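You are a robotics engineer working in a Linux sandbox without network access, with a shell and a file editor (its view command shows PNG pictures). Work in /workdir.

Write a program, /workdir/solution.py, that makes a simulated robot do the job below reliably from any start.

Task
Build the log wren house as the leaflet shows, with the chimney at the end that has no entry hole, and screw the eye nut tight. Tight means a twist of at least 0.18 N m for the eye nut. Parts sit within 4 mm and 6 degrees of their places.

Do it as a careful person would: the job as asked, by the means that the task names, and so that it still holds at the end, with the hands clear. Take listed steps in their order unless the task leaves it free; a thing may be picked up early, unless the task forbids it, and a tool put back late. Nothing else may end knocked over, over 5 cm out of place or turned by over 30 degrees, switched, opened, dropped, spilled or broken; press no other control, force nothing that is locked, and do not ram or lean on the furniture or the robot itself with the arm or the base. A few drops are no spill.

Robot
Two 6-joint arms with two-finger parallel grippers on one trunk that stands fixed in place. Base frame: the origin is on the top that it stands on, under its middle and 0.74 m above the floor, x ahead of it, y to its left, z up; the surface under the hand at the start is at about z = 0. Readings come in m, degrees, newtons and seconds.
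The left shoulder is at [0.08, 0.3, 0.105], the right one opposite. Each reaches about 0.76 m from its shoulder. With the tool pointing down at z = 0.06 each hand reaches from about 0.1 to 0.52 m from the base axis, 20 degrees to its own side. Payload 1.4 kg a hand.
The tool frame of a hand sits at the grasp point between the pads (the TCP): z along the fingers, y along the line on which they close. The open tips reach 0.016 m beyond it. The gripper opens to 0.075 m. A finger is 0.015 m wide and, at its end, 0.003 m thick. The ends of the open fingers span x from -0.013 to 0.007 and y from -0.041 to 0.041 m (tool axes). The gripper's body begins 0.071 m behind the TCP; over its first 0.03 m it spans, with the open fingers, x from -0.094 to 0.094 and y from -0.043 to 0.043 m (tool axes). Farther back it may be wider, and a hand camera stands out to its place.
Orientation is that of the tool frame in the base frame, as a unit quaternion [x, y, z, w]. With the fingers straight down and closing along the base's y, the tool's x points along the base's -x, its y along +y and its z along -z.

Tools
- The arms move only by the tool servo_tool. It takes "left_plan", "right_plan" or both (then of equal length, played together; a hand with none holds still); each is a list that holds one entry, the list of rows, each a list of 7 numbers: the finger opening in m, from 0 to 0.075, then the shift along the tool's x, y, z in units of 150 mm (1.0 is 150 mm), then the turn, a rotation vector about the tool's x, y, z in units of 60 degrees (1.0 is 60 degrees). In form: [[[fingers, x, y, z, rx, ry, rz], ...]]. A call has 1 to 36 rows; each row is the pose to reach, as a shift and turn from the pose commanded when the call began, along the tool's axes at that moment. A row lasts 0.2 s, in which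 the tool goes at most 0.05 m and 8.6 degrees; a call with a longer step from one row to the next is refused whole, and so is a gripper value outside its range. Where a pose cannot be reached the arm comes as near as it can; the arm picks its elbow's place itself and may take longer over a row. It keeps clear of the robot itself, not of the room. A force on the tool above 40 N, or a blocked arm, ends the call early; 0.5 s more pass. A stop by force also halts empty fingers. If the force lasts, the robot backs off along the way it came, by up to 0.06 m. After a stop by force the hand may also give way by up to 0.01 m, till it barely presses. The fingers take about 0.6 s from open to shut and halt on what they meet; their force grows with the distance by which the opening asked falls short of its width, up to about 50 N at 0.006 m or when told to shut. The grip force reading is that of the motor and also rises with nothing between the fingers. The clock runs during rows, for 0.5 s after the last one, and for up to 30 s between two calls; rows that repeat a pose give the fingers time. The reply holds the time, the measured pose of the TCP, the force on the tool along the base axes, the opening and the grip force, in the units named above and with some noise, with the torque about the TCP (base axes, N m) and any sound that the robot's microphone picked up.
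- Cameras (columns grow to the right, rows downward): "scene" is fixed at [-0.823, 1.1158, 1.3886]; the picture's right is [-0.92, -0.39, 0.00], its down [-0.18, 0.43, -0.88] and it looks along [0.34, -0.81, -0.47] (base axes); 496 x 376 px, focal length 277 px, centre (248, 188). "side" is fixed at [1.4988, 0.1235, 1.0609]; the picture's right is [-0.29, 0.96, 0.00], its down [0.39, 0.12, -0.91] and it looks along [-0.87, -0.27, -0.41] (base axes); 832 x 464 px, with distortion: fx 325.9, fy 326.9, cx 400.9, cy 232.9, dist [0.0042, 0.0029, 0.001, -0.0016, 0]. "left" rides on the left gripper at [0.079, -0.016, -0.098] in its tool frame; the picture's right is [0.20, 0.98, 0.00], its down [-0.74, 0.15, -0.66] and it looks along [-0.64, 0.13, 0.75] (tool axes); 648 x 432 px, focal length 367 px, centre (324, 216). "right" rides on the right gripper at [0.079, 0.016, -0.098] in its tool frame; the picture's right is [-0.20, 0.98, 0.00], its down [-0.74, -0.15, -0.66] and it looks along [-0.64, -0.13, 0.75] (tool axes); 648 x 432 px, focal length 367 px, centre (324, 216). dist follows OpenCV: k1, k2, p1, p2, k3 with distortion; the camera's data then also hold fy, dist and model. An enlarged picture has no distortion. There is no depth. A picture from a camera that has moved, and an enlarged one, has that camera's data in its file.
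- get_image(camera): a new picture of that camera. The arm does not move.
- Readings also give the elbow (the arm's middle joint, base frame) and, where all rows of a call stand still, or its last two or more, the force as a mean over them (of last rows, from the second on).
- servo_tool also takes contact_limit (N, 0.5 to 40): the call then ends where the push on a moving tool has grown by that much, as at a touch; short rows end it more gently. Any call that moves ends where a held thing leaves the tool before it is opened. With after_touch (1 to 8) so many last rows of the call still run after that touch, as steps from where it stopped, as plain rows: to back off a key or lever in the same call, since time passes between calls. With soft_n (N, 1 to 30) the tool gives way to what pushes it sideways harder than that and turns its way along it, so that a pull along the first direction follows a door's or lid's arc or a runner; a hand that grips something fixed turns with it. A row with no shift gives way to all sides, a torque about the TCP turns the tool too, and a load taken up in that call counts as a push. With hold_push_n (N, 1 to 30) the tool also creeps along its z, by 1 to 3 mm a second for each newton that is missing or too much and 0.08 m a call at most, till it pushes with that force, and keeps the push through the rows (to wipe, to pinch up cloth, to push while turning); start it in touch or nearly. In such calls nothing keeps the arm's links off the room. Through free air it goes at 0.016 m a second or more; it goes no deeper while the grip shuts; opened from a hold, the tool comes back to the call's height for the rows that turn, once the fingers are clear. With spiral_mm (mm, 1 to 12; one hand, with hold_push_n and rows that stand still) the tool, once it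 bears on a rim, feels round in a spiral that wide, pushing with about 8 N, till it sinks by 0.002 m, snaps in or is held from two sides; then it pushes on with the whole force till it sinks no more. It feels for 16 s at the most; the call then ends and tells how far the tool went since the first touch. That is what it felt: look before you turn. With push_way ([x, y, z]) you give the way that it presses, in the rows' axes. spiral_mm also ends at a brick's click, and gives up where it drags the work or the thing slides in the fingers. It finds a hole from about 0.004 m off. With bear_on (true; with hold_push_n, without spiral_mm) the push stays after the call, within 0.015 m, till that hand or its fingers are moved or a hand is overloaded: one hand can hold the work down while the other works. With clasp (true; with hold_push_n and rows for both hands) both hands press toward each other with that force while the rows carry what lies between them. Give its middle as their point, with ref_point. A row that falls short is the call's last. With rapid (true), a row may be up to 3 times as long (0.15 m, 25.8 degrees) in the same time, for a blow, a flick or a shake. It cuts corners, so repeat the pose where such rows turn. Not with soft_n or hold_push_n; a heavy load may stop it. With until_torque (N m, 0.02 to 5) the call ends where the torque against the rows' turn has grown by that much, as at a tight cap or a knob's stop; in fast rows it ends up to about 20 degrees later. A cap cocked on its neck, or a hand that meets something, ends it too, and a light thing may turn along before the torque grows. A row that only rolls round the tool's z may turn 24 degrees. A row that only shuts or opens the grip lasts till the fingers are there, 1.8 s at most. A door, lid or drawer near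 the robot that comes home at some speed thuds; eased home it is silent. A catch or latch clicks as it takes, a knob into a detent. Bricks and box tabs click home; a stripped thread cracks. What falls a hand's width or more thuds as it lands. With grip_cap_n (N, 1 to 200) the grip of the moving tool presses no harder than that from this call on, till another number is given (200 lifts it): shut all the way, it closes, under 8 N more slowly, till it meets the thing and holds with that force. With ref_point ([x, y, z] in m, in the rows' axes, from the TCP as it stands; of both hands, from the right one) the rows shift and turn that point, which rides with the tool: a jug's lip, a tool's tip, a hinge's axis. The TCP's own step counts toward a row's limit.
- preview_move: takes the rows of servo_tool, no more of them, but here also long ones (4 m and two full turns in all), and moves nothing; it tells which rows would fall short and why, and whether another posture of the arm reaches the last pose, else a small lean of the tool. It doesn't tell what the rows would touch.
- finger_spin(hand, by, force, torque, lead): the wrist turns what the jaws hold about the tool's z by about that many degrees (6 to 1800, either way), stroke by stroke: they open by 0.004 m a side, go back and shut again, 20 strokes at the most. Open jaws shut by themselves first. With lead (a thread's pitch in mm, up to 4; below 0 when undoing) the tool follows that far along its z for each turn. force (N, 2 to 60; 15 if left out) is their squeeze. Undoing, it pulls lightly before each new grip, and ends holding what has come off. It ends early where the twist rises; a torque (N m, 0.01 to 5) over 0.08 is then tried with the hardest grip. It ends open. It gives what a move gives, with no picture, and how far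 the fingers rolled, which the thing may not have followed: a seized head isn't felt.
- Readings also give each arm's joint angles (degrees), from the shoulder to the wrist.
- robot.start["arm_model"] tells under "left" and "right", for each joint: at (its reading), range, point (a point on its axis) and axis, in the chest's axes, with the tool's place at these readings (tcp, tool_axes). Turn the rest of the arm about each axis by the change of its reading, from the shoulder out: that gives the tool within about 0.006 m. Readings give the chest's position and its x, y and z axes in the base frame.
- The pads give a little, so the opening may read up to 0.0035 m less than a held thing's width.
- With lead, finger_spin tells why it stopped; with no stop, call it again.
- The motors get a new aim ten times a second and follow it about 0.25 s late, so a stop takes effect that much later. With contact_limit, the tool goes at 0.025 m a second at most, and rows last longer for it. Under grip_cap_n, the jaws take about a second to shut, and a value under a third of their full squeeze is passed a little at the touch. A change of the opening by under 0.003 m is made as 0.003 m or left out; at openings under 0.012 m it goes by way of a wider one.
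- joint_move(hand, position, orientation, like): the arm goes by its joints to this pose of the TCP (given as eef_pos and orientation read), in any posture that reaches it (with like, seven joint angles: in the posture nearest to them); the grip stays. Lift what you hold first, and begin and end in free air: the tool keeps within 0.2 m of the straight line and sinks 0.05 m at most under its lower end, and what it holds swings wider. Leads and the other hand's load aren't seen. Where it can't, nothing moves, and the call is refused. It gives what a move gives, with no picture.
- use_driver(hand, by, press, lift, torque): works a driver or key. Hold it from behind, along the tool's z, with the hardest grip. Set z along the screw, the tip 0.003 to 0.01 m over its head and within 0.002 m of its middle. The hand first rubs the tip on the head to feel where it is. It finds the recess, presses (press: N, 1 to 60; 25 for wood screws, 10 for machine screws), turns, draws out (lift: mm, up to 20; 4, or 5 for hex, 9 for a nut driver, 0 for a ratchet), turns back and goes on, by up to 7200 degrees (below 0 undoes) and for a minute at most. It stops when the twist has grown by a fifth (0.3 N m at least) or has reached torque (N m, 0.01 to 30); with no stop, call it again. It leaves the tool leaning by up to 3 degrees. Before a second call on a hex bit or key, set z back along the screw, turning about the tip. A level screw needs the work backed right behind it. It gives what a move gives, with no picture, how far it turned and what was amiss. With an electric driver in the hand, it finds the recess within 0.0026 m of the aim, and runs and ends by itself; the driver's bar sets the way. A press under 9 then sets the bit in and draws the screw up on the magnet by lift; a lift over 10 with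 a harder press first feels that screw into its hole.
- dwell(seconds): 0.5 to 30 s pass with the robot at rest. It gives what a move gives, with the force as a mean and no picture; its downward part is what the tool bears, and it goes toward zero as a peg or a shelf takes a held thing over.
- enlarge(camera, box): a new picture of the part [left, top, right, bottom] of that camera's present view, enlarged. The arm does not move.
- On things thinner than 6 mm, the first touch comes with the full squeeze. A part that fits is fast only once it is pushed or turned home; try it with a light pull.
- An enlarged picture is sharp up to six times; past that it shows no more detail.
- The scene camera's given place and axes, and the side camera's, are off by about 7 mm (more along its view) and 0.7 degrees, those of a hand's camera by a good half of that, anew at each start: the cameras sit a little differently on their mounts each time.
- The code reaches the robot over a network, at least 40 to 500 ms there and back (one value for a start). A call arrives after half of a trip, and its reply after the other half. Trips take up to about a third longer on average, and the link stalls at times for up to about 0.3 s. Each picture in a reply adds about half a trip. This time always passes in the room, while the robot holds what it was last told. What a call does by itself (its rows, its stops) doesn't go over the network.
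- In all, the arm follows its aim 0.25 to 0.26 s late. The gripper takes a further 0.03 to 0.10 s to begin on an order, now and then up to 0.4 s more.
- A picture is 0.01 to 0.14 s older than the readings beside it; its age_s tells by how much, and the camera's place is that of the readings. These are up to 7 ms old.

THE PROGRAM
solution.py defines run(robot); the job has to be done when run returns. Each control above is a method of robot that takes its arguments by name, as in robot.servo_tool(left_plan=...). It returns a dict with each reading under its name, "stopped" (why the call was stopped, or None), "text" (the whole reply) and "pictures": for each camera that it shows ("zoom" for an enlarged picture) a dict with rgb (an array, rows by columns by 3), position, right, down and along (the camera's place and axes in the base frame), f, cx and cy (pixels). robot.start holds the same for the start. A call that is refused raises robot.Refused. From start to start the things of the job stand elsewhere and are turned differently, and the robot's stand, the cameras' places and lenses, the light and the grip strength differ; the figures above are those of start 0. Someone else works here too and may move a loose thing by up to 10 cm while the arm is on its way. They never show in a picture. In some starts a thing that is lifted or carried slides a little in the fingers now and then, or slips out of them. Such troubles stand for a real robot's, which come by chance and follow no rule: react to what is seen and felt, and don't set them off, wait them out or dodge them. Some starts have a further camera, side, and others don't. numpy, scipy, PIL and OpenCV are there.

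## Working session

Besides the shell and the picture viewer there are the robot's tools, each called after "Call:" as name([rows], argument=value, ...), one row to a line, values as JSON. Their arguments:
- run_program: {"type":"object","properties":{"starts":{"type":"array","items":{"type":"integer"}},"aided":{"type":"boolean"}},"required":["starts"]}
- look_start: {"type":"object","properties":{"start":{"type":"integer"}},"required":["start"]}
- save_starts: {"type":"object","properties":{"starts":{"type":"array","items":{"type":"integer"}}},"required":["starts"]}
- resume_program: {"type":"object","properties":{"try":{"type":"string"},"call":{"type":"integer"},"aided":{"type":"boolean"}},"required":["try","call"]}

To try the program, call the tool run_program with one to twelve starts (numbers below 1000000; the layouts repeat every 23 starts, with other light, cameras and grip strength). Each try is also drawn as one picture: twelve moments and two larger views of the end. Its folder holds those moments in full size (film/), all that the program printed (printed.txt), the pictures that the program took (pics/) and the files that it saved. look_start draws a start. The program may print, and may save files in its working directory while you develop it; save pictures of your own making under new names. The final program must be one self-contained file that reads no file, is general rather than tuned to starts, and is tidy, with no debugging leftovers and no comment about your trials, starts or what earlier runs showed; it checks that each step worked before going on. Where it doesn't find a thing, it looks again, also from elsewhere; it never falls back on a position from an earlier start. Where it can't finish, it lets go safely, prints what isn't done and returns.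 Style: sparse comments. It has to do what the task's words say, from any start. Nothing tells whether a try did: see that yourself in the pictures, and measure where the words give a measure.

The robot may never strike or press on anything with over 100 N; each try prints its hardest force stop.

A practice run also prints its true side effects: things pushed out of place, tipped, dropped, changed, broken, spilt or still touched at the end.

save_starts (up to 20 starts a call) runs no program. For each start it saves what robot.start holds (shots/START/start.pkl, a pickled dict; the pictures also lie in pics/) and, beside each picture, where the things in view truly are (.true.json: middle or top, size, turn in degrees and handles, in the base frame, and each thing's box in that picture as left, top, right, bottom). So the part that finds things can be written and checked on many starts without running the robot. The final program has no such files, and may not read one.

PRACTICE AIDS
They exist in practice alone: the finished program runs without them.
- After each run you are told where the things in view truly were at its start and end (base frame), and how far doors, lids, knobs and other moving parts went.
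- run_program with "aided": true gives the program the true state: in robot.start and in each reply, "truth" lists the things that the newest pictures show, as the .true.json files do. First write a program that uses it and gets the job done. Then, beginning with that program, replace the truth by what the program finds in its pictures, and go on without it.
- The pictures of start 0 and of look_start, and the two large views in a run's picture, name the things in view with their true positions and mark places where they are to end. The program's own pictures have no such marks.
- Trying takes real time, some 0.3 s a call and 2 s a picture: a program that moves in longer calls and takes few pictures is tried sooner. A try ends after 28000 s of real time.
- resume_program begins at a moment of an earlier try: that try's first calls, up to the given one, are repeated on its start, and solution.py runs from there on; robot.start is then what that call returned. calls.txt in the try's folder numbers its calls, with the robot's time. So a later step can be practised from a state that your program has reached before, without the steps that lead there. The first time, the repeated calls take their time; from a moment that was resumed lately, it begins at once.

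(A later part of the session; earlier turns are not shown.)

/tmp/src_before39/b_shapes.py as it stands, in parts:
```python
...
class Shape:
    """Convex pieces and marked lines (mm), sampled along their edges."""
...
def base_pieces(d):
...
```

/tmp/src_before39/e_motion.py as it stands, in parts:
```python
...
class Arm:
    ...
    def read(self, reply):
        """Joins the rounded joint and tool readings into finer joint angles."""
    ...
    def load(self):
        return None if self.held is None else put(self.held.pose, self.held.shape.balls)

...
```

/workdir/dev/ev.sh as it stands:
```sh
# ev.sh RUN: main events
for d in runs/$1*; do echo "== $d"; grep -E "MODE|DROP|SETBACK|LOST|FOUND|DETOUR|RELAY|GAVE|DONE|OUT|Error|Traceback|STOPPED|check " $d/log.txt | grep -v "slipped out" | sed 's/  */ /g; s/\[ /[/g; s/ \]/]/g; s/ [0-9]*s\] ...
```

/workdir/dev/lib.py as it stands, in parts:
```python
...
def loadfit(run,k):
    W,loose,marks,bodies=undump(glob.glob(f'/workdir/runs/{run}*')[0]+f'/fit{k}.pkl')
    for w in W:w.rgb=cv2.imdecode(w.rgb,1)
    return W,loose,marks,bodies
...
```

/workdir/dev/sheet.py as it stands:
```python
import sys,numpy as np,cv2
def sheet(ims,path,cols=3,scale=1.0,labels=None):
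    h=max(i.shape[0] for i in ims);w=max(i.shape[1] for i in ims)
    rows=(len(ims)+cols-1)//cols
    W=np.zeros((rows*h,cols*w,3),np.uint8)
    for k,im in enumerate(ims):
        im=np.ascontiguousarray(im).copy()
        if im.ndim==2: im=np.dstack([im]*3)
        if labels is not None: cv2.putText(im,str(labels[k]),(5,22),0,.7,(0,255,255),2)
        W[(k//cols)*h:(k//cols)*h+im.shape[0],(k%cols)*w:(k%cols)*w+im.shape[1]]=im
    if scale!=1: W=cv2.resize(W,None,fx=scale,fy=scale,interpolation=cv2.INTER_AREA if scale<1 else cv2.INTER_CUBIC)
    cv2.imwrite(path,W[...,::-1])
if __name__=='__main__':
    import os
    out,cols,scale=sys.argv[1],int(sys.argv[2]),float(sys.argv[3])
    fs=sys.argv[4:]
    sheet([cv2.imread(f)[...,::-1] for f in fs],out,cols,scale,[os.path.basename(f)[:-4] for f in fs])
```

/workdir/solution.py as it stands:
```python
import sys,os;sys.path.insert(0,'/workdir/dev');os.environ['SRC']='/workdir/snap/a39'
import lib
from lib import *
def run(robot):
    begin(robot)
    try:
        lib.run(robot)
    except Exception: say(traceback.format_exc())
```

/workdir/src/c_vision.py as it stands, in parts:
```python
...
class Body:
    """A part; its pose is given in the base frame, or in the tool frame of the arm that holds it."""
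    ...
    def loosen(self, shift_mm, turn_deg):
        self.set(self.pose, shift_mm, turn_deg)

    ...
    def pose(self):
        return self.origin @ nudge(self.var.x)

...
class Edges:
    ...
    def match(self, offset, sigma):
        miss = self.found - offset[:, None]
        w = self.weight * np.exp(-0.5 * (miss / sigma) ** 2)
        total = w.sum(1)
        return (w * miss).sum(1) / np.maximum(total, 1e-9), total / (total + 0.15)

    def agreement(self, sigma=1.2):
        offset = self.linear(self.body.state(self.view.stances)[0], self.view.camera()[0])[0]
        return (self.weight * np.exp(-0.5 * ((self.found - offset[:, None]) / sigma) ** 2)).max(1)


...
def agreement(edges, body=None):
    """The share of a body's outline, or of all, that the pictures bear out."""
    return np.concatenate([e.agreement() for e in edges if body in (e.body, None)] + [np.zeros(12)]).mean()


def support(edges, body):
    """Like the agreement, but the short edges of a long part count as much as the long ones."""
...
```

View /workdir/v/a.png

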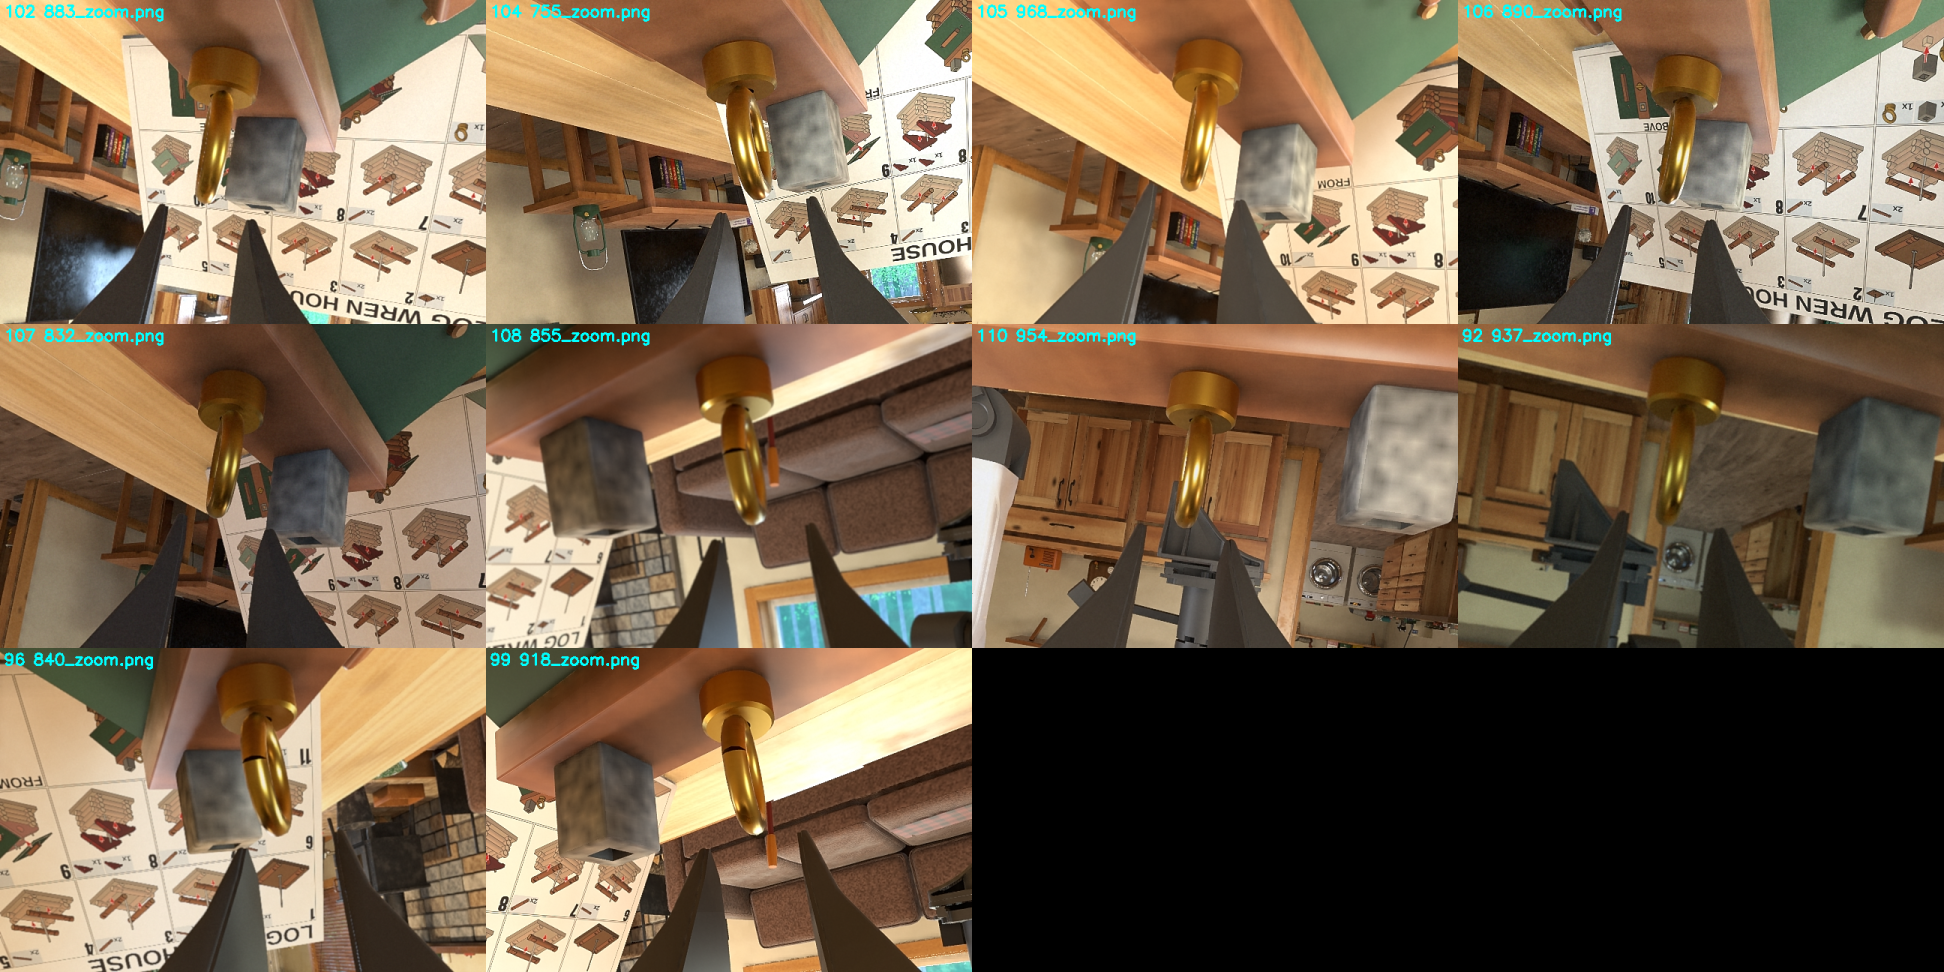

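```bash
cd /workdir/dev; cat > t61.py <<'E'
from lib import *
import re
SHAPES['rod']=Shape([base_pieces(DIM)[0][1]]);SHAPES['sills']=Shape(base_pieces(DIM)[0][:1]+base_pieces(DIM)[0][2:],base_pieces(DIM)[1])
for run in sys.argv[1:]:
    L=open(glob.glob(f'/workdir/runs/{run}*')[0]+'/log.txt').read().split('\n')
    ks=[int(re.match(r'\[(\d+)',l).group(1)) for l in L if 'PLACED' in l];print(run)
    for k in ks:
        W,loose,marks,bodies=loadfit(run,k)
        if not marks:continue
        base=marks[1];built=marks[2:];st=W[0].stances
        rod,sills=Body('rod',base.pose),Body('sills',base.pose);rod.loosen([3,3,.3],.01);sills.loosen([3,3,.3],[.01,.01,.5])
        shown=loose+[marks[0],rod,sills]+built;others=[b for b in bodies if b not in shown and b is not base]
        e0=fit(W,shown,[Var([1.])],others,(1.2,));s0=support(e0,rod)
        e=fit(W,shown,[b.var for b in shown]+[st[v.side].slack for v in W],others,(6,3,2.2,1.2))
        n=len(built)+1;allb=built+loose;top=allb[min(n,16)//2*2-2:min(n,16)//2*2] if n>1 else []
        c=np.mean([b.pose[:2,3] for b in top],0) if top else base.pose[:2,3]
        print(' ',k,n,'base',(base.pose-base.origin)[:2,3]*1e3,'rod',rod.var.x[:3]*1e3,'%.2f>%.2f'%(agreement(e0,rod),agreement(e,rod)),[x.count for x in e if x.body is rod],'sills',sills.var.x[:3]*1e3,'%.2f'%agreement(e,sills),sum(x.count for x in e if x.body is sills),'cleats %.2f'%agreement(e,marks[0]),'top-rod',(c-rod.pose[:2,3])*1e3,flush=True)
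E
(python t61.py 039_start92 > /tmp/o1 &  python t61.py 039_start99 > /tmp/o2; wait); cat /tmp/o1 /tmp/o2
```

```text
039_start92
  76 1 base [-0.47 -0.1 ] rod [ 0.5  -0.1  -0.06] 0.52>0.53 [72, 19] sills [ 0.    0.22 -0.07] 0.68 634 cleats 0.79 top-rod [-0.5  0.1]
  103 2 base [-0.32 -0.13] rod [ 0.   -0.18  0.06] 0.68>0.69 [89, 70] sills [ 0.08 -0.16 -0.01] 0.69 598 cleats 0.81 top-rod [-0.08 -0.63]
  137 3 base [-0.25 -0.16] rod [ 0.01 -0.08 -0.01] 0.74>0.74 [98, 98] sills [ 0.14  0.08 -0.02] 0.72 323 cleats 0.67 top-rod [-0.2  -0.41]
  169 4 base [-0.41  0.14] rod [0.12 0.08 0.16] 0.68>0.67 [94, 108] sills [ 0.14  0.14 -0.03] 0.67 195 cleats 0.74 top-rod [-0.47 -0.04]
  196 5 base [-0.49 -0.31] rod [ 0.32  0.29 -0.01] 0.59>0.60 [76, 22] sills [ 0.03 -0.62  0.01] 0.60 313 cleats 0.73 top-rod [-0.42  0.8 ]
  222 6 base [-0.34  0.34] rod [ 0.07  0.08 -0.  ] 0.66>0.66 [100, 92] sills [0.01 1.42 0.4 ] 0.66 197 cleats 0.70 top-rod [-0.57  1.2 ]
  246 7 base [-0.19  0.27] rod [-0.02  0.11  0.  ] 0.75>0.75 [105, 142] sills [-0.05  0.14  0.22] 0.68 143 cleats 0.79 top-rod [-1.23  1.06]
  278 8 base [0.05 0.25] rod [ 0.13 -0.06  0.  ] 0.74>0.75 [101, 111] sills [0.56 0.15 0.14] 0.61 71 cleats 0.69 top-rod [-0.79  0.33]
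  340 9 base [-0.02  0.22] rod [-0.52 -0.    0.  ] 0.66>0.64 [78, 36] sills [0.3  0.11 0.21] 0.70 268 cleats 0.72 top-rod [0.82 1.94]
  367 10 base [-0.19  0.56] rod [0.14 0.19 0.  ] 0.71>0.72 [117, 79] sills [0.12 1.14 0.12] 0.67 81 cleats 0.70 top-rod [0.99 1.73]
  414 11 base [-0.18  0.24] rod [-0.05 -0.09  0.29] 0.74>0.74 [141, 107] sills [ 0.39  0.32 -0.01] 0.72 65 cleats 0.69 top-rod [-1.8   1.23]
  491 12 base [0.06 0.41] rod [-0.1  -0.03 -0.01] 0.75>0.75 [124, 104] sills [ 1.2  -0.49  0.06] 0.58 49 cleats 0.56 top-rod [-0.65 -0.28]
  517 13 base [-0.34  0.07] rod [-0.43  1.26  0.15] 0.66>0.66 [76, 114] sills [0. 0. 0.] 0.00 0 cleats 0.00 top-rod [-0.11 -0.39]
  550 14 base [-0.31  0.21] rod [-0.28  0.06  0.01] 0.73>0.73 [110, 89] sills [0.28 2.02 0.03] 0.63 43 cleats 0.00 top-rod [ 0.14 -0.3 ]
  590 15 base [ 0.12 -0.52] rod [ 0.09  0.45 -0.02] 0.63>0.64 [37, 83] sills [-0.4  -0.33 -0.03] 0.64 191 cleats 0.71 top-rod [-0.75 -3.47]
  619 16 base [ 0.22 -0.64] rod [ 0.14 -0.29  0.01] 0.58>0.57 [40, 37] sills [-0.   -0.21 -0.08] 0.70 89 cleats 0.71 top-rod [-0.7   0.25]
  706 17 base [-0.13 -0.3 ] rod [ 0.09 -0.18 -0.05] 0.41>0.41 [16, 14] sills [0. 0. 0.] 0.00 0 cleats 0.00 top-rod [-1.7  -0.99]
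  739 18 base [-0.18 -0.09] rod [-0.21 -0.47  0.02] 0.29>0.31 [10] sills [0. 0. 0.] 0.00 0 cleats 0.00 top-rod [0.3  2.55]
  761 19 base [0. 0.] rod [0. 0. 0.] 0.00>0.00 [] sills [0. 0. 0.] 0.00 0 cleats 0.00 top-rod [-0.7   3.98]
039_start99
  77 1 base [-0.4  0. ] rod [1.73 1.75 0.01] 0.69>0.74 [64] sills [-0.03 -0.12 -0.13] 0.74 466 cleats 0.71 top-rod [-1.73 -1.75]
  107 2 base [-0.32 -0.61] rod [ 0.41 -0.72  0.13] 0.75>0.76 [91, 67] sills [ 0.05 -0.04 -0.04] 0.71 449 cleats 0.70 top-rod [-0.24  0.17]
  133 3 base [-0.28 -0.04] rod [ 0.04 -0.02  0.  ] 0.78>0.80 [93, 99] sills [0.04 0.02 0.07] 0.73 321 cleats 0.74 top-rod [-0.56 -0.39]
  175 4 base [-0.85 -0.02] rod [-0.06  0.07 -0.02] 0.76>0.76 [98, 84] sills [-0.12  0.62 -0.19] 0.72 175 cleats 0.81 top-rod [-1.34 -0.17]
  204 5 base [-0.46  0.04] rod [-0.13  0.14 -0.  ] 0.72>0.75 [83, 34] sills [0.43 0.65 0.35] 0.55 316 cleats 0.76 top-rod [-1.24  0.05]
  241 6 base [-0.71 -0.01] rod [-0.04 -0.24 -0.  ] 0.81>0.83 [95, 87] sills [0.09 0.85 0.28] 0.73 178 cleats 0.78 top-rod [-0.43  0.29]
  274 7 base [-0.62 -0.07] rod [-0.12 -0.05  0.03] 0.73>0.73 [113, 127] sills [-0.16  0.24 -0.02] 0.69 142 cleats 0.78 top-rod [-1.27  0.93]
  319 8 base [-0.4  -0.03] rod [-0.08 -0.04  0.03] 0.79>0.80 [112, 90] sills [-0.28  0.23  0.06] 0.68 99 cleats 0.70 top-rod [-1.34 -1.09]
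  353 9 base [-0.87  0.37] rod [-0.61  0.27  0.  ] 0.78>0.78 [100, 11] sills [-0.27  1.16  0.12] 0.71 109 cleats 0.50 top-rod [ 0.69 -1.05]
  379 10 base [-0.85  0.25] rod [ 0.03 -0.42  0.  ] 0.79>0.79 [92, 61] sills [ 0.08 -1.64  0.03] 0.67 84 cleats 0.73 top-rod [1.07 0.05]
  405 11 base [-0.55 -0.25] rod [-0.15 -0.05  0.17] 0.82>0.83 [124, 155] sills [ 1.42 -0.78 -0.04] 0.61 44 cleats 0.57 top-rod [ 0.46 -0.68]
  431 12 base [-0.55  0.4 ] rod [-0.55 -0.5   0.  ] 0.74>0.72 [95, 19] sills [-0.25  0.82  0.08] 0.76 128 cleats 0.62 top-rod [ 1.15 -0.78]
  458 13 base [-0.58  0.01] rod [-0.14  0.07 -0.1 ] 0.72>0.72 [77, 101] sills [0. 0. 0.] 0.00 0 cleats 0.00 top-rod [1.75 0.74]
  511 14 base [-0.19 -0.58] rod [ 0.   -0.07 -0.02] 0.77>0.77 [114, 67] sills [0.43 1.08 0.02] 0.47 17 cleats 0.00 top-rod [ 1.27 -1.84]
  555 15 base [-0.84 -0.32] rod [-0.04  0.32 -0.15] 0.82>0.81 [37, 112] sills [-0.19 -0.1   0.03] 0.64 163 cleats 0.72 top-rod [ 0.3  -3.82]
  586 16 base [-0.61 -0.2 ] rod [-0.13 -0.61 -0.18] 0.62>0.63 [38, 41] sills [0.   0.96 0.  ] 0.58 76 cleats 0.66 top-rod [-0.71  1.76]
  614 17 base [-0.61 -0.01] rod [-0.71  0.13  0.16] 0.51>0.49 [17, 15] sills [0. 0. 0.] 0.00 0 cleats 0.00 top-rod [-2.47  1.96]
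  646 18 base [-0.32  0.01] rod [-1.58  2.67 -0.1 ] 0.32>0.34 [16] sills [0. 0. 0.] 0.00 0 cleats 0.00 top-rod [-0.44 -0.25]
  690 19 base [0. 0.] rod [0. 0. 0.] 0.00>0.00 [] sills [0. 0. 0.] 0.00 0 cleats 0.00 top-rod [-2.54  3.3 ]
```

```bash
cd /workdir; ls shots | head -3; python -c "
import json,glob
f=sorted(glob.glob('shots/*/pics/*left*.true.json'))[0];print(f);print(json.dumps(json.load(open(f)))[:1500])"; ls runs/039_start92 | grep "^ck" | sort -V | tail -12 | tr '\n' ' '; ls runs/039_start99 | grep "^ck" | sort -V | tail -10 | tr '\n' ' '; bash dev/ev.sh 039_start92 150 | tail -32
```

```text
0
1
10
shots/0/pics/000_left.true.json
{"time_s": 0.0, "things": [{"name": "notched log", "centre": [0.189, 0.142, 0.011], "size": [0.16, 0.021, 0.022], "yaw": -93.0, "tilt": 0, "foot_top_z": [0.0, 0.022]}, {"name": "notched log", "centre": [0.239, 0.179, 0.011], "size": [0.16, 0.021, 0.022], "yaw": -84.0, "tilt": 0, "foot_top_z": [0.0, 0.022]}, {"name": "notched log", "centre": [0.314, 0.175, 0.011], "size": [0.16, 0.021, 0.022], "yaw": -80.0, "tilt": 0, "foot_top_z": [0.0, 0.022]}, {"name": "notched log", "centre": [0.379, 0.177, 0.011], "size": [0.16, 0.021, 0.022], "yaw": -89.0, "tilt": 0, "foot_top_z": [0.0, 0.022], "box": [43, 0, 279, 52]}, {"name": "notched log", "centre": [0.04, -0.159, 0.011], "size": [0.16, 0.021, 0.022], "yaw": 167.0, "tilt": 0, "foot_top_z": [0.0, 0.022]}, {"name": "notched log", "centre": [0.425, 0.161, 0.011], "size": [0.16, 0.021, 0.022], "yaw": -89.0, "tilt": 0, "foot_top_z": [0.0, 0.022], "box": [0, 31, 243, 121]}, {"name": "notched log", "centre": [0.561, 0.18, 0.011], "size": [0.16, 0.021, 0.022], "yaw": -112.0, "tilt": 0, "foot_top_z": [0.0, 0.022], "box": [45, 181, 245, 288]}, {"name": "notched log", "centre": [0.287, -0.218, 0.011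], "size": [0.16, 0.021, 0.022], "yaw": -91.0, "tilt": 0, "foot_top_z": [0.0, 0.022]}, {"name": "notched log", "centre": [0.481, -0.257, 0.011], "size": [0.16, 0.021, 0.022], "yaw": -84.0, "tilt": 0, "foot_top_z": [0.0, 0.022]}, {"name": "notched log", "centre": [0.33, -0.219, 0.011], "size": [0.16, 0.021, 0.022], "yaw": -91.0, "tilt": 0, "foot_top_z
ck491.pkl ck517.pkl ck550.pkl ck590.pkl ck619.pkl ck638.pkl ck658.pkl ck679.pkl ck706.pkl ck739.pkl ck761.pkl ck878.pkl ck458.pkl ck511.pkl ck522.pkl ck555.pkl ck586.pkl ck614.pkl ck646.pkl ck663.pkl ck690.pkl ck854.pkl == runs/039_start92
[280] SETBACK the arm fell short
[286] SETBACK the arm fell short
[291] SETBACK the arm fell short
[372] SETBACK the arm fell short
[375] SETBACK the arm fell short
[414] DETOUR 11 log [0.56 0.18 0.01] left [24.89 0. 7.48] lean 28.00 roll 0.00 [125.29 89.99 10.55] [-72.09 24.01 111.28 69.92 -3.55 -7.23]
[422] STOPPED servo_tool stopped in row 6 (left hand): the held thing left the tool; the commanded pose is now the measured one
[422] LOST log [561.12 179.43 58.02]
[441] check log 0.61 [566.75 182.09 10.56]
[441] FOUND log False [566.75 182.09 10.56] [-0.51 -0.39 -110.62]
[441] DETOUR 11 log [0.57 0.18 0.01] left [-67.89 0. 7.48] lean 28.00 roll 0.00 [339.55 229.06 10.55] [-12.75 27.25 107.11 70.62 -6.75 -14.5]
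[619] DETOUR 16 ridge [0.62 -0.37 -0.] right [-11.06 -0. 17.87] lean 42.00 roll 0.00 [244. 217.17 0.] [66.55 42.1 77.21 21.53 19.98 -20.21]
[628] STOPPED servo_tool stopped in row 6 (right hand): the held thing left the tool; the commanded pose is now the measured one
[628] LOST ridge [623.41 -365.64 45.66]
[638] FOUND ridge False [626.7 -360.39 1.08] [0.08 -0.36 -135.75]
[638] DETOUR 16 ridge [0.63 -0.36 0.] right [3.94 -0. 17.87] lean 42.00 roll 0.00 [292.53 239.76 0.] [62.51 48.21 66.5 25.95 19.37 -19.47]
[671] STOPPED servo_tool stopped in row 10 (left hand): the held thing left the tool; the commanded pose is now the measured one
[671] LOST ridge [349.25 182.52 126.81]
[679] FOUND ridge False [334.01 218.58 -0.79] [0.29 -0.4 -73.48]
```

```bash
cd /workdir && ls && wc -l src/*.py && cat dev/build.py && ls runs | tail -15
```

```text
dev
pics
runs
shots
snap
solution.py
src
start0
v
   159 src/a_geo.py
   262 src/b_shapes.py
   364 src/c_vision.py
   250 src/d_detect.py
   283 src/e_motion.py
    93 src/f_look.py
   283 src/f_survey.py
   317 src/g_task.py
   430 src/h_house.py
  2441 total
"""Concatenates src into a self-contained solution.py without the note() calls, and lints it."""
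import ast,glob,sys,re
text='\n\n\n'.join(open(f).read().strip('\n') for f in sorted(glob.glob('/workdir/src/*.py')))+'\n'
drop=set()
for n in ast.walk(ast.parse(text)):
    if isinstance(n,ast.Expr) and isinstance(n.value,ast.Call) and getattr(n.value.func,'id','')=='note':drop|=set(range(n.lineno-1,n.end_lineno))
text='\n'.join(l for i,l in enumerate(text.split('\n')) if i not in drop);text=re.sub(r'\n{4,}','\n\n\n',text)
tree=ast.parse(text)
for f in ast.walk(tree):
    if isinstance(f,ast.FunctionDef):
        st={n.id for n in ast.walk(f) if isinstance(n,ast.Name) and isinstance(n.ctx,ast.Store)}|{a.arg for a in f.args.args}
        ld={n.id for n in ast.walk(f) if isinstance(n,ast.Name) and isinstance(n.ctx,ast.Load)}
        for v in st-ld-{'_','self'}:print('unused',f.name,v)
words=re.findall(r'\w+',text)
for n in ast.walk(tree):
    name=n.name if isinstance(n,(ast.FunctionDef,ast.ClassDef)) else n.id if isinstance(n,ast.Name) and n.id.isupper() else n.attr if isinstance(n,ast.Attribute) and isinstance(n.ctx,ast.Store) else None
    if name and words.count(name)<2:print('once',name)
long=[i+1 for i,l in enumerate(text.split('\n')) if len(l)>120];print(len(text.split('\n')),'lines; long:',len(long),long[:60])
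open(sys.argv[1] if len(sys.argv)>1 else '/workdir/solution.py','w').write(text)
038_start74
038_start75
038_start77
038_start78
038_start80
039_start102
039_start104
039_start105
039_start106
039_start107
039_start108
039_start110
039_start92
039_start96
039_start99
```

```bash
cd /workdir && cat src/h_house.py
```

```text
# ---------------------------------------------------------------- building

COURSE, NUT_ON_ROD = 11.48 * MM, 175.6 * MM
STEPS = ["the walls"] * 12 + ["the gables"] * 2 + ["the roof boards"] * 2 + ["the ridge", "the chimney", "the eye nut"]


class Builder(Hands):
    def __init__(self, robot):
        super().__init__(robot)
        self.clearings, self.drift, self.rehearsals, self.views = [2, 4, 6, 9, 12], np.zeros(2), 0, []

    def locate(self, views, bodies, learn=False):
        """Fits bodies together with the house, whose loose stack may have sheared; gives their scores."""
        scores = self.measure(views, bodies + self.marks(), (8, 4, 2.2, 1.2), self.arms.values(), learn)
        for part in self.built:
            part.follow(scores[part] > 0.5)
        return scores

    def inspect(self, arm, body, touching=False):
        """Where both cameras show a part to be among those of the house, and how sure that is."""
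        other, stances = self.arms[-arm.side], self.stances(0.35 if touching else 0.1)
        points = put(body.state(stances)[0], body.shape.balls)
        self.views = [self.shoot(arm, stances), self.shoot(other, stances, np.r_[points, points - 25 * MM * EZ])]
        for first in (True, False):
            if arm.held is body:
                body.pinch(2.5, 3)
            score = self.locate(self.views, [body], learn=not touching)[body]
            if not (first and arm.held is body and score < GOOD and self.regard(arm, self.views) > score + 0.04):
                return body.state(stances)[0], score

    def watch(self, arm, body, anew):
        """Has the other hand's camera look at a part from the side; anew, from elsewhere than last time."""
        points = put(body.state(self.stances())[0], body.shape.balls)
        near, unlike = 0.16 + 0.7 * body.shape.radius, self.views[1:] if anew else []
        return any(self.face(self.arms[-arm.side], points, (near, near + more), rise, [body], not anew, unlike)
                   for more, rise in ((0.1, (12, 40)), (0.2, (0, 60))))

    def lower(self, arm, target):
        """Rehearses the way down until it ends right over the place, then presses on; tells if the hand sank."""
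        body = arm.held
        engage = HOLDS[body.kind].engage

        def tool(height):
            return target @ shift(*-self.drift, height) @ inv(body.pose)

        def error():
            return (inv(target) @ arm.pose() @ body.pose)[:3, 3]

        for _ in range(3):
            self.line(arm, tool(engage + 12 * MM), tool(engage + 2 * MM), step=5 * MM, hold=1)
            miss = error()[:2]
            note("log", "  rehearse", error() * 1e3, rotvec(inv(target) @ arm.pose() @ body.pose) / DEG, (arm.q - arm.goal) / DEG, self.drift * 1e3)
            if np.abs(miss).max() < 0.8 * MM:
                break
            self.rehearsals = min(self.rehearsals + 1, 3)
            self.drift = self.drift + miss / (self.rehearsals + 0.5)
        self.line(arm, tool(engage - 10 * MM), step=4 * MM, hold=1)
        note("log", "  peck", error() * 1e3, rotvec(inv(target) @ arm.pose() @ body.pose) / DEG, (arm.q - arm.goal) / DEG)
        if error()[2] > engage - (2.5 if engage < 6 * MM else 5) * MM:
            return False
        if engage > 6 * MM:
            self.line(arm, tool(-5 * MM), step=4 * MM, hold=1)
            note("log", "  down", error() * 1e3)
        return True

    def sits(self, body, T, target, allowance=0.0):
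        """Whether both ends of a part at T are in their place; the limit eases a little after setbacks."""
        ends = np.outer((1, -1), EX) * min(0.055, body.shape.high[0]) * (body.kind != "nut")
        miss = put(inv(target) @ T, ends) - ends
        angle = gap(T, target)[1]
        if body.kind == "nut":
            miss[:, 2], angle = np.maximum(miss[:, 2], 0), math.acos(min(T[:3, 2] @ target[:3, 2], 1))
        note("log", "  misfit", miss.ravel() * 1e3, rotvec(inv(target) @ T) / DEG)
        worst = max(np.abs(miss * (1.3, 1.3, 1.5)).max() / MM, 0.7 * angle / DEG)
        return worst < 3.3 + allowance + min(0.3 * self.doubt, 1.5)

    def seat(self, arm, aim):
        """Brings the held part down into its place, measuring afresh before each try."""
        body, seen = arm.held, False
        rise = 0.8 * HOLDS[body.kind].rise * aim()[:3, 2]
        self.drift, self.rehearsals = np.zeros(2), 0
        for attempt in range(12):
            if attempt % 3 == 0 or not seen:
                self.watch(arm, body, anew=attempt > 0)
            seen = self.inspect(arm, body)[1] > 0.53 - 0.015 * (attempt + self.doubt)
            if not seen:
                continue
            offset = min(max(attempt - 2, 0) * 0.3, 1.5) * MM * about(2, 2.4 * attempt)[0]
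            if self.lower(arm, aim() @ shift(offset)):
                T = self.inspect(arm, body, touching=True)[0]
                if self.sits(body, T, aim(), 0.3):
                    return T
            self.line(arm, shift(rise) @ arm.pose(), shift(rise) @ aim() @ inv(body.pose), step=8 * MM, hold=2)
            arm.learn(0.1)
        self.shaken = True
        raise Setback(f"the {body.kind} would not go in")

    def square_up(self, arm, T, aim):
        """Draws a sheared stack back over the base by the part that has just gone in, which is at T."""
        body, lead = arm.held, -MM * EZ
        for attempt in range(3):
            miss = (aim(ideal=True) - T)[:3, 3] * (1, 1, 0)
            note("log", "  shear", miss * 1e3)
            if norm(miss) < 1.7 * MM:
                break
            lead = lead + miss * (attempt > 0)
            self.line(arm, shift(lead) @ aim(ideal=True) @ inv(body.pose), step=2 * MM, hold=1)
            T = self.inspect(arm, body, touching=True)[0]

    def place(self, arm, aim):
        body = arm.held
        rise = HOLDS[body.kind].rise * aim()[:3, 2]
        self.go(arm, shift(rise) @ aim() @ inv(body.pose))
        T = self.seat(arm, aim)
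        if len(self.built) < 16:
            self.square_up(arm, T, aim)
        body.askew, body.aim = True, aim
        self.release(arm, rise)
        for _ in range(3):
            body.set(aim(), 1.5, 1.5)
            T, score = self.inspect(arm, body)
            note("log", "PLACED", body.kind, 0, score, body.pose[:3, 3] * 1e3)
            if self.sits(body, T, aim()) and score > 0.5:
                return self.accept(body, aim)
            self.watch(arm, body, anew=True)
        if score < 0.55:
            self.lose(body)
        raise Setback(f"the {body.kind} does not sit")

    def accept(self, body, aim):
        """Counts a part as built; it may still shift within its play."""
        body.askew, body.aim, self.doubt = False, aim, 0
        body.slide(2 if len(self.built) < 16 else 0.7)
        self.built.append(body)
        if body.kind == "ridge":
            # The rod stands in its hole.
            self.base.set(flat(*body.pose[:2, 3], yaw_of(self.base.pose)), [0.6, 0.6, 0.01], [0.01, 0.01, 0.25])

    def wall(self, course, sign, flip, ideal=False):
        """Place of a log or gable: in the notches of the logs below, or ideally by the plan."""
        spot = (sign * 0.055, 0, math.pi / 2 + flip) if course % 2 else (0, sign * 0.055, flip)
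        T = self.base.pose @ flat(*spot, DIM["sill_z"] * MM + min(course, 6) * COURSE)
        if course == 1 or ideal:
            return T
        notches = np.array([put(inv(T) @ b.pose, (s * 0.055, 0, 0)) for s in (1, -1)
                            for b in self.built[2 * course - 4:2 * course - 2]])
        a, b = (notches[norm(notches[:, :2] - (s * 0.055, 0)).argmin()] for s in (1, -1))
        return T @ flat(*((a + b)[:2] / 2), (a - b)[1] / 0.11)

    def slope(self, sign, flip, ideal=False):
        """Place of a roof board, on the gables' pegs."""
        pitch = math.atan2(DIM["apex"] - DIM["eave"], DIM["gable_l"])
        feet = [put(turn(EY * s * pitch), EX * s * DIM["peg_s"] * MM) + EZ * DIM["apex"] * MM for s in (1, -1)]
        gables = [self.wall(7, s, 0, True) for s in (1, -1)] if ideal else [b.pose for b in self.built[12:14]]
        near, far = sorted((max(put(T, feet), key=lambda p: sign * p[1]) for T in gables), key=lambda p: p[0])
        heading = math.atan2((far - near)[1], (far - near)[0])
        return flat(*((near + far) / 2)[:2], heading, (near + far)[2] / 2) @ turn(-EX * sign * pitch) @ flat(0, 0, flip)

    def crest(self):
        near, far = sorted((put(b.pose, EZ * DIM["apex"] * MM) for b in self.built[12:14]), key=lambda p: p[0])
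        heading = math.atan2((far - near)[1], (far - near)[0])
        return flat(*self.base.pose[:2, 3], heading, (near + far)[2] / 2 + (9.1 - DIM["ridge_v"]) * MM)

    def flue(self, yaw):
        return self.built[16].pose @ flat(DIM["stub_x"] * MM, 0, yaw, DIM["ridge_h"] * MM)

    def rod(self, yaw):
        return self.base.pose @ flat(0, 0, yaw, NUT_ON_ROD)

    def vacancies(self, n):
        """What the leaflet asks for after n parts: kinds of part, each with a function that gives its place."""
        flips = (0, math.pi)
        if n < 14:
            wanted = [("log" if n < 12 else "plain" if s > 0 else "entry", partial(self.wall, n // 2 + 1, s, f))
                      for s in (1, -1) for f in flips]
        elif n < 16:
            wanted = [("roof", partial(self.slope, s, f)) for s in (1, -1) for f in flips]
        elif n == 16:
            wanted = [("ridge", self.crest)]
        elif n == 17:
            wanted = [("chimney", partial(self.flue, yaw * DEG)) for yaw in FOUR]
        else:
            wanted = [("nut", partial(self.rod, yaw * DEG)) for yaw in range(0, 360, 15)]
        return [(kind, aim) for kind, aim in wanted if all(gap(aim(), b.pose)[0] > 9 * MM for b in self.built[-1:])]

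    def audit(self):
        """Looks at the top course; a part that two rounds of views show out of place no longer counts as built."""
        count, views = len(self.built), []
        out = dict.fromkeys(self.built[-2 if count % 2 == 0 and count <= 16 else -1:])
        for _ in range(2):
            for body in list(out) * (2 // max(len(out), 1)):
                views += self.glance(put(body.pose, body.shape.balls), (0.2, 0.3), (25, 65), views)
            self.locate(views, [])
            for body in list(out):
                turns = body.pose @ flat(0, 0, np.arange(20, 180, 20) * DEG) if body.kind == "nut" else ()
                out[body] = score, seen = self.refit(views, body, partial(Body.loosen, shift_mm=2, turn_deg=2), turns)
                note("measure", self, views, [seen], [], {seen: score})
                if not self.seeing(views, body) or score > 0.4 and self.sits(body, seen.pose, body.aim(), 1.5):
                    del out[body]
        for body, (score, seen) in out.items():
            note("log", "OUT", body.kind, score)
            self.built.remove(body)
            body.set(seen.pose)
            body.askew = True
            if score < 0.6:
                self.lose(body)
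        self.shaken = bool(out) and (len(self.built) % 2 == 0 or len(self.built) > 16)

    def move(self, body, arm, k, meeting, goal):
        note("plan", self, body, arm, k, goal, meeting)
        self.pick(arm, body, k)
        if meeting is not None:
            self.hand_over(arm, *meeting)
            arm = self.arms[-arm.side]
        if callable(goal):
            self.place(arm, goal)
        else:
            self.set_down(arm, goal)

    def cramped(self):
        """The loose parts that the house will have made hard to take when their turn comes."""
        future = copy.copy(self)
        future.built, future.bodies = list(self.built), [b for b in self.bodies if b in self.built or b.kind != "log"]
        for n in range(len(self.built), len(STEPS)):
            kind, aim = future.vacancies(n)[0]
            for body in [b for b in future.loose() if b.kind == kind][:1]:
                now, then = (min(rig.taking(arm, body, body.pose, 0).min() for arm in self.arms.values())
                             for rig in (self, future))
                if then > max(now + 2, 8):
                    yield body
                future.bodies.remove(body)
            future.built.append(Body(kind, aim()))
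            future.bodies.append(future.built[-1])

    def clear_site(self):
        """Moves a cramped part to a better spot, if there is one yet."""
        for body in self.cramped():
            try:
                plan = self.plan([body], [], aside=True)
            except NoWay:
                continue
            return self.move(*plan)

    def advance(self):
        """Takes one more part to its place, or a step nearer to it."""
        if self.lead is not None:
            return self.search()
        if self.shaken and self.built:
            return self.audit()
        wanted, loose = self.vacancies(len(self.built)), self.loose()
        astray = sorted((b for b in loose if b.askew), key=lambda b: put(b.pose, b.shape.middle)[2])
        for body, (kind, aim) in itertools.product(astray, wanted):
            if body.kind == kind and (body.aim or kind == "nut") and self.sits(body, body.pose, aim()):
                return self.accept(body, aim)
        if astray:
            aims = [aim for kind, aim in wanted if kind == astray[-1].kind and len(astray) == 1]
            return self.move(*self.plan(astray[-1:], aims, aside=not aims))
        if self.clearings and len(self.built) >= self.clearings[0]:
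            del self.clearings[0]
            return self.clear_site()
        kinds = [kind for kind, _ in wanted if any(b.kind == kind for b in loose)]
        if not kinds:
            self.search()
            if wanted[0][0] in self.missing:
                raise Setback(f"no {wanted[0][0]} is to be found")
            return None
        kind = kinds[int(self.doubt) % 2 * -1]
        self.move(*self.plan([b for b in loose if b.kind == kind], [aim for w, aim in wanted if w == kind]))


# ---------------------------------------------------------------- the eye nut

EYE_TOP, FORK_END = 39.9 * MM, 108 * DEG
TIGHT, TIGHT_READING = 0.33, 0.45
EYE_GRASPS = Hold(0, 25, pinches(6.2, [(0, 0, DIM["ring_z"])], (-60, -50, -40, 40, 50, 60), depth=3, spare=18))


class Job(Builder):
    tight, upset, setbacks = False, False, 0

    def play_left(self, nut):
        """The gap between the nut and the ridge."""
        return nut.pose[2, 3] - put(self.built[16].pose, EZ * DIM["ridge_h"] * MM)[2]

    def sight_nut(self, arm, nut, sure=True):
        """Finds the nut's height and heading; it tries other headings where the expected one fits badly."""
        stances, others, tries = self.stances(0.2), [b for b in self.bodies if b is not nut], []
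        view = self.shoot(arm, stances, put(nut.pose, box(70, 70, (-20, 55)) * MM))
        for yaw in np.array([0, 20, -20, 40, -40, 60, -60, 80, -80]) * DEG:
            guess = Body("nut", nut.pose @ flat(0, 0, yaw))
            guess.loosen([1.5, 1.5, 1], [0.5, 0.5, 10])
            tries.append((agreement(fit([view], [guess], [guess.var], others, (4, 2.2, 1.2))), guess.pose))
            if sure and tries[-1][0] > 0.65:
                break
        score, pose = max(tries, key=lambda t: t[0])
        nut.set(flat(*pose[:2, 3], yaw_of(pose), pose[2, 3]))
        note("measure", self, [view], [nut], [], {nut: score})
        note("log", "NUT seen", nut.pose[:3, 3] * 1e3, yaw_of(nut.pose) / DEG, "gap", self.play_left(nut) * 1e3, len(tries))
        if score < 0.4:
            self.shaken = True
            raise Setback("the nut is not seen on its rod")

    def fork(self, arm, nut, rolls, lift=0.0):
        """Tool poses astride the top of the eye, leaning outward no more than the wrist needs."""
        top = shift(nut.pose[:3, 3] + (EYE_TOP + lift) * EZ) @ flat(0, 0, self.bearing(arm, nut))
        T = top @ frame(about(1, -np.arange(0, 36, 0.25) * DEG) @ DOWN) @ flat(0, 0, np.reshape(rolls, (-1, 1)))
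        T = T @ shift(3 * MM, 0, -3 * MM)
        return T[np.arange(len(T)), (leeway(arm.side, arm.model.joints(T)) > 2 * DEG).argmax(1)]

    def bearing(self, arm, nut):
        return math.atan2(nut.pose[1, 3] - 0.3 * arm.side, nut.pose[0, 3] - 0.06)

    def run_down(self, nut):
        """Twirls the nut down its thread between half-open fingers until it resists."""
        arm, hover = self.arms[1 if nut.pose[1, 3] > 0 else -1], 22 * MM

        def aligned():
            return wrap(self.bearing(arm, nut) - yaw_of(nut.pose) + FORK_END - math.pi / 2, math.pi) - FORK_END + math.pi / 2

        def sweep(a, b):
            rolls = np.linspace(a, b, int(abs(b - a) / (6.5 * DEG)) + 2)
            self.play(arm, arm.joints(self.fork(arm, nut, rolls)), hold=1)

        self.park(self.arms[-arm.side])
        roll = aligned()
        self.go(arm, self.fork(arm, nut, roll, hover)[0], 0.046)
        self.sight_nut(arm, nut, sure=False)
        self.line(arm, self.fork(arm, nut, roll)[0], step=8 * MM, hold=1)
        resists = False
        for _ in range(20):
            sweep(roll, aligned())
            self.grip(arm, 0.012, hold=2)
            for start, roll in itertools.pairwise(np.linspace(aligned(), FORK_END, 3)):
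                sweep(start, roll)
                resists = arm.squeeze > 4.5
                note("log", "NUT fork", roll / DEG, arm.squeeze, arm.torque)
                if resists:
                    break
            nut.set(flat(*nut.pose[:2, 3], self.bearing(arm, nut) - roll + 15 * DEG, nut.pose[2, 3] - 0.4 * MM))
            self.grip(arm, 0.046, hold=1)
            self.sight_nut(arm, nut)
            if resists:
                break
        self.line(arm, self.fork(arm, nut, roll, hover)[0], step=8 * MM, hold=1)

    def wrench(self, nut):
        """One stroke with a firm grip on the eye; tells if the twist came up to tight."""
        up, steps, choices = shift(EYE_GRASPS.rise * EZ), flat(0, 0, np.arange(10, -150, -10) * DEG), []
        for arm, (G, cost) in itertools.product(self.arms.values(), zip(EYE_GRASPS.grasps, EYE_GRASPS.costs)):
            free = np.isfinite(self.rate(arm, nut, nut.pose @ steps @ G, up[:3, 3], EYE_GRASPS.openings[0]))
            count = np.argmin(np.r_[free, False])
            choices.append((count - cost / 2 - self.random.random() * self.doubt, count, arm, G))
        _, count, arm, G = max(choices, key=lambda c: c[0])
        if count < 4:
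            raise Setback("the eye nut is out of reach")
        self.park(self.arms[-arm.side])
        self.go(arm, up @ nut.pose @ steps[0] @ G, EYE_GRASPS.openings[0])
        self.sight_nut(arm, nut, sure=False)
        self.line(arm, up @ nut.pose @ steps[0] @ G, up @ nut.pose @ G, step=8 * MM, hold=1)
        wanted = max(arm.torque[2] + TIGHT, TIGHT_READING)
        note("log", "NUT idle", arm.name, count, arm.torque)
        self.line(arm, nut.pose @ G, step=6 * MM, hold=1)
        self.grip(arm, 0.0, hold=1)
        gripped, tight = 3.5 * MM < arm.opening < 8 * MM, False
        start, held = nut.pose, inv(arm.pose()) @ nut.pose
        for step in steps[2:count] if gripped else ():
            self.line(arm, start @ step @ G, step=8 * MM, hold=1)
            nut.set(flat(*start[:2, 3], yaw_of(arm.pose() @ held), start[2, 3]))
            twist = arm.torque[2]
            note("log", "NUT turn", yaw_of(step) / DEG, yaw_of(inv(start) @ nut.pose) / DEG, arm.torque, arm.opening * 1e3)
            if twist > wanted - 0.03:
                self.call("dwell", seconds=0.5)
                tight = (twist + arm.torque[2]) / 2 > wanted
                note("log", "NUT dwell", arm.torque)
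                if tight:
                    break
        self.grip(arm, EYE_GRASPS.openings[0], hold=1)
        self.line(arm, up @ nut.pose @ G, step=8 * MM, hold=1)
        self.sight_nut(arm, nut)
        return tight

    def screw(self):
        nut = self.built[-1]
        if self.play_left(nut) > 1.5 * MM:
            self.run_down(nut)
        for _ in range(8):
            if self.wrench(nut):
                self.tight = self.play_left(nut) < 2 * MM
                break
        if not self.tight:
            raise Setback("the eye nut does not come tight")

    def work(self):
        """Goes on to the end, starting afresh after each setback until too many come in a row."""
        while not self.tight:
            try:
                if self.upset:
                    self.recover()
                    self.upset = False
                if not self.ready:
                    self.survey()
                elif len(self.built) < len(STEPS) or self.shaken:
                    self.advance()
                else:
                    self.screw()
                note("checkpoint", self)
            except (Setback, self.robot.Refused) as trouble:
                note("log", "SETBACK", trouble)
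                self.upset, self.doubt, self.setbacks = True, self.doubt + 1, self.setbacks + 1
                if self.doubt > 10 or self.setbacks > 45:
                    raise

    def finish(self):
        """Lets go of what is held and takes both hands away from the house."""
        for step in (self.recover, *[partial(self.park, arm) for arm in self.arms.values()] * 2):
            try:
                step()
            except (Setback, self.robot.Refused) as trouble:
                print("While clearing the hands:", trouble)


def run(robot):
    job = Job(robot)
    try:
        job.work()
    except (Setback, robot.Refused) as trouble:
        print("Stopped:", trouble)
    job.finish()
    undone = [*dict.fromkeys(STEPS[len(job.built):]), *([] if job.tight else ["tightening the eye nut"])]
    print("Not done: " + ", ".join(undone) if undone else "The house is built and the eye nut is tight.")
```

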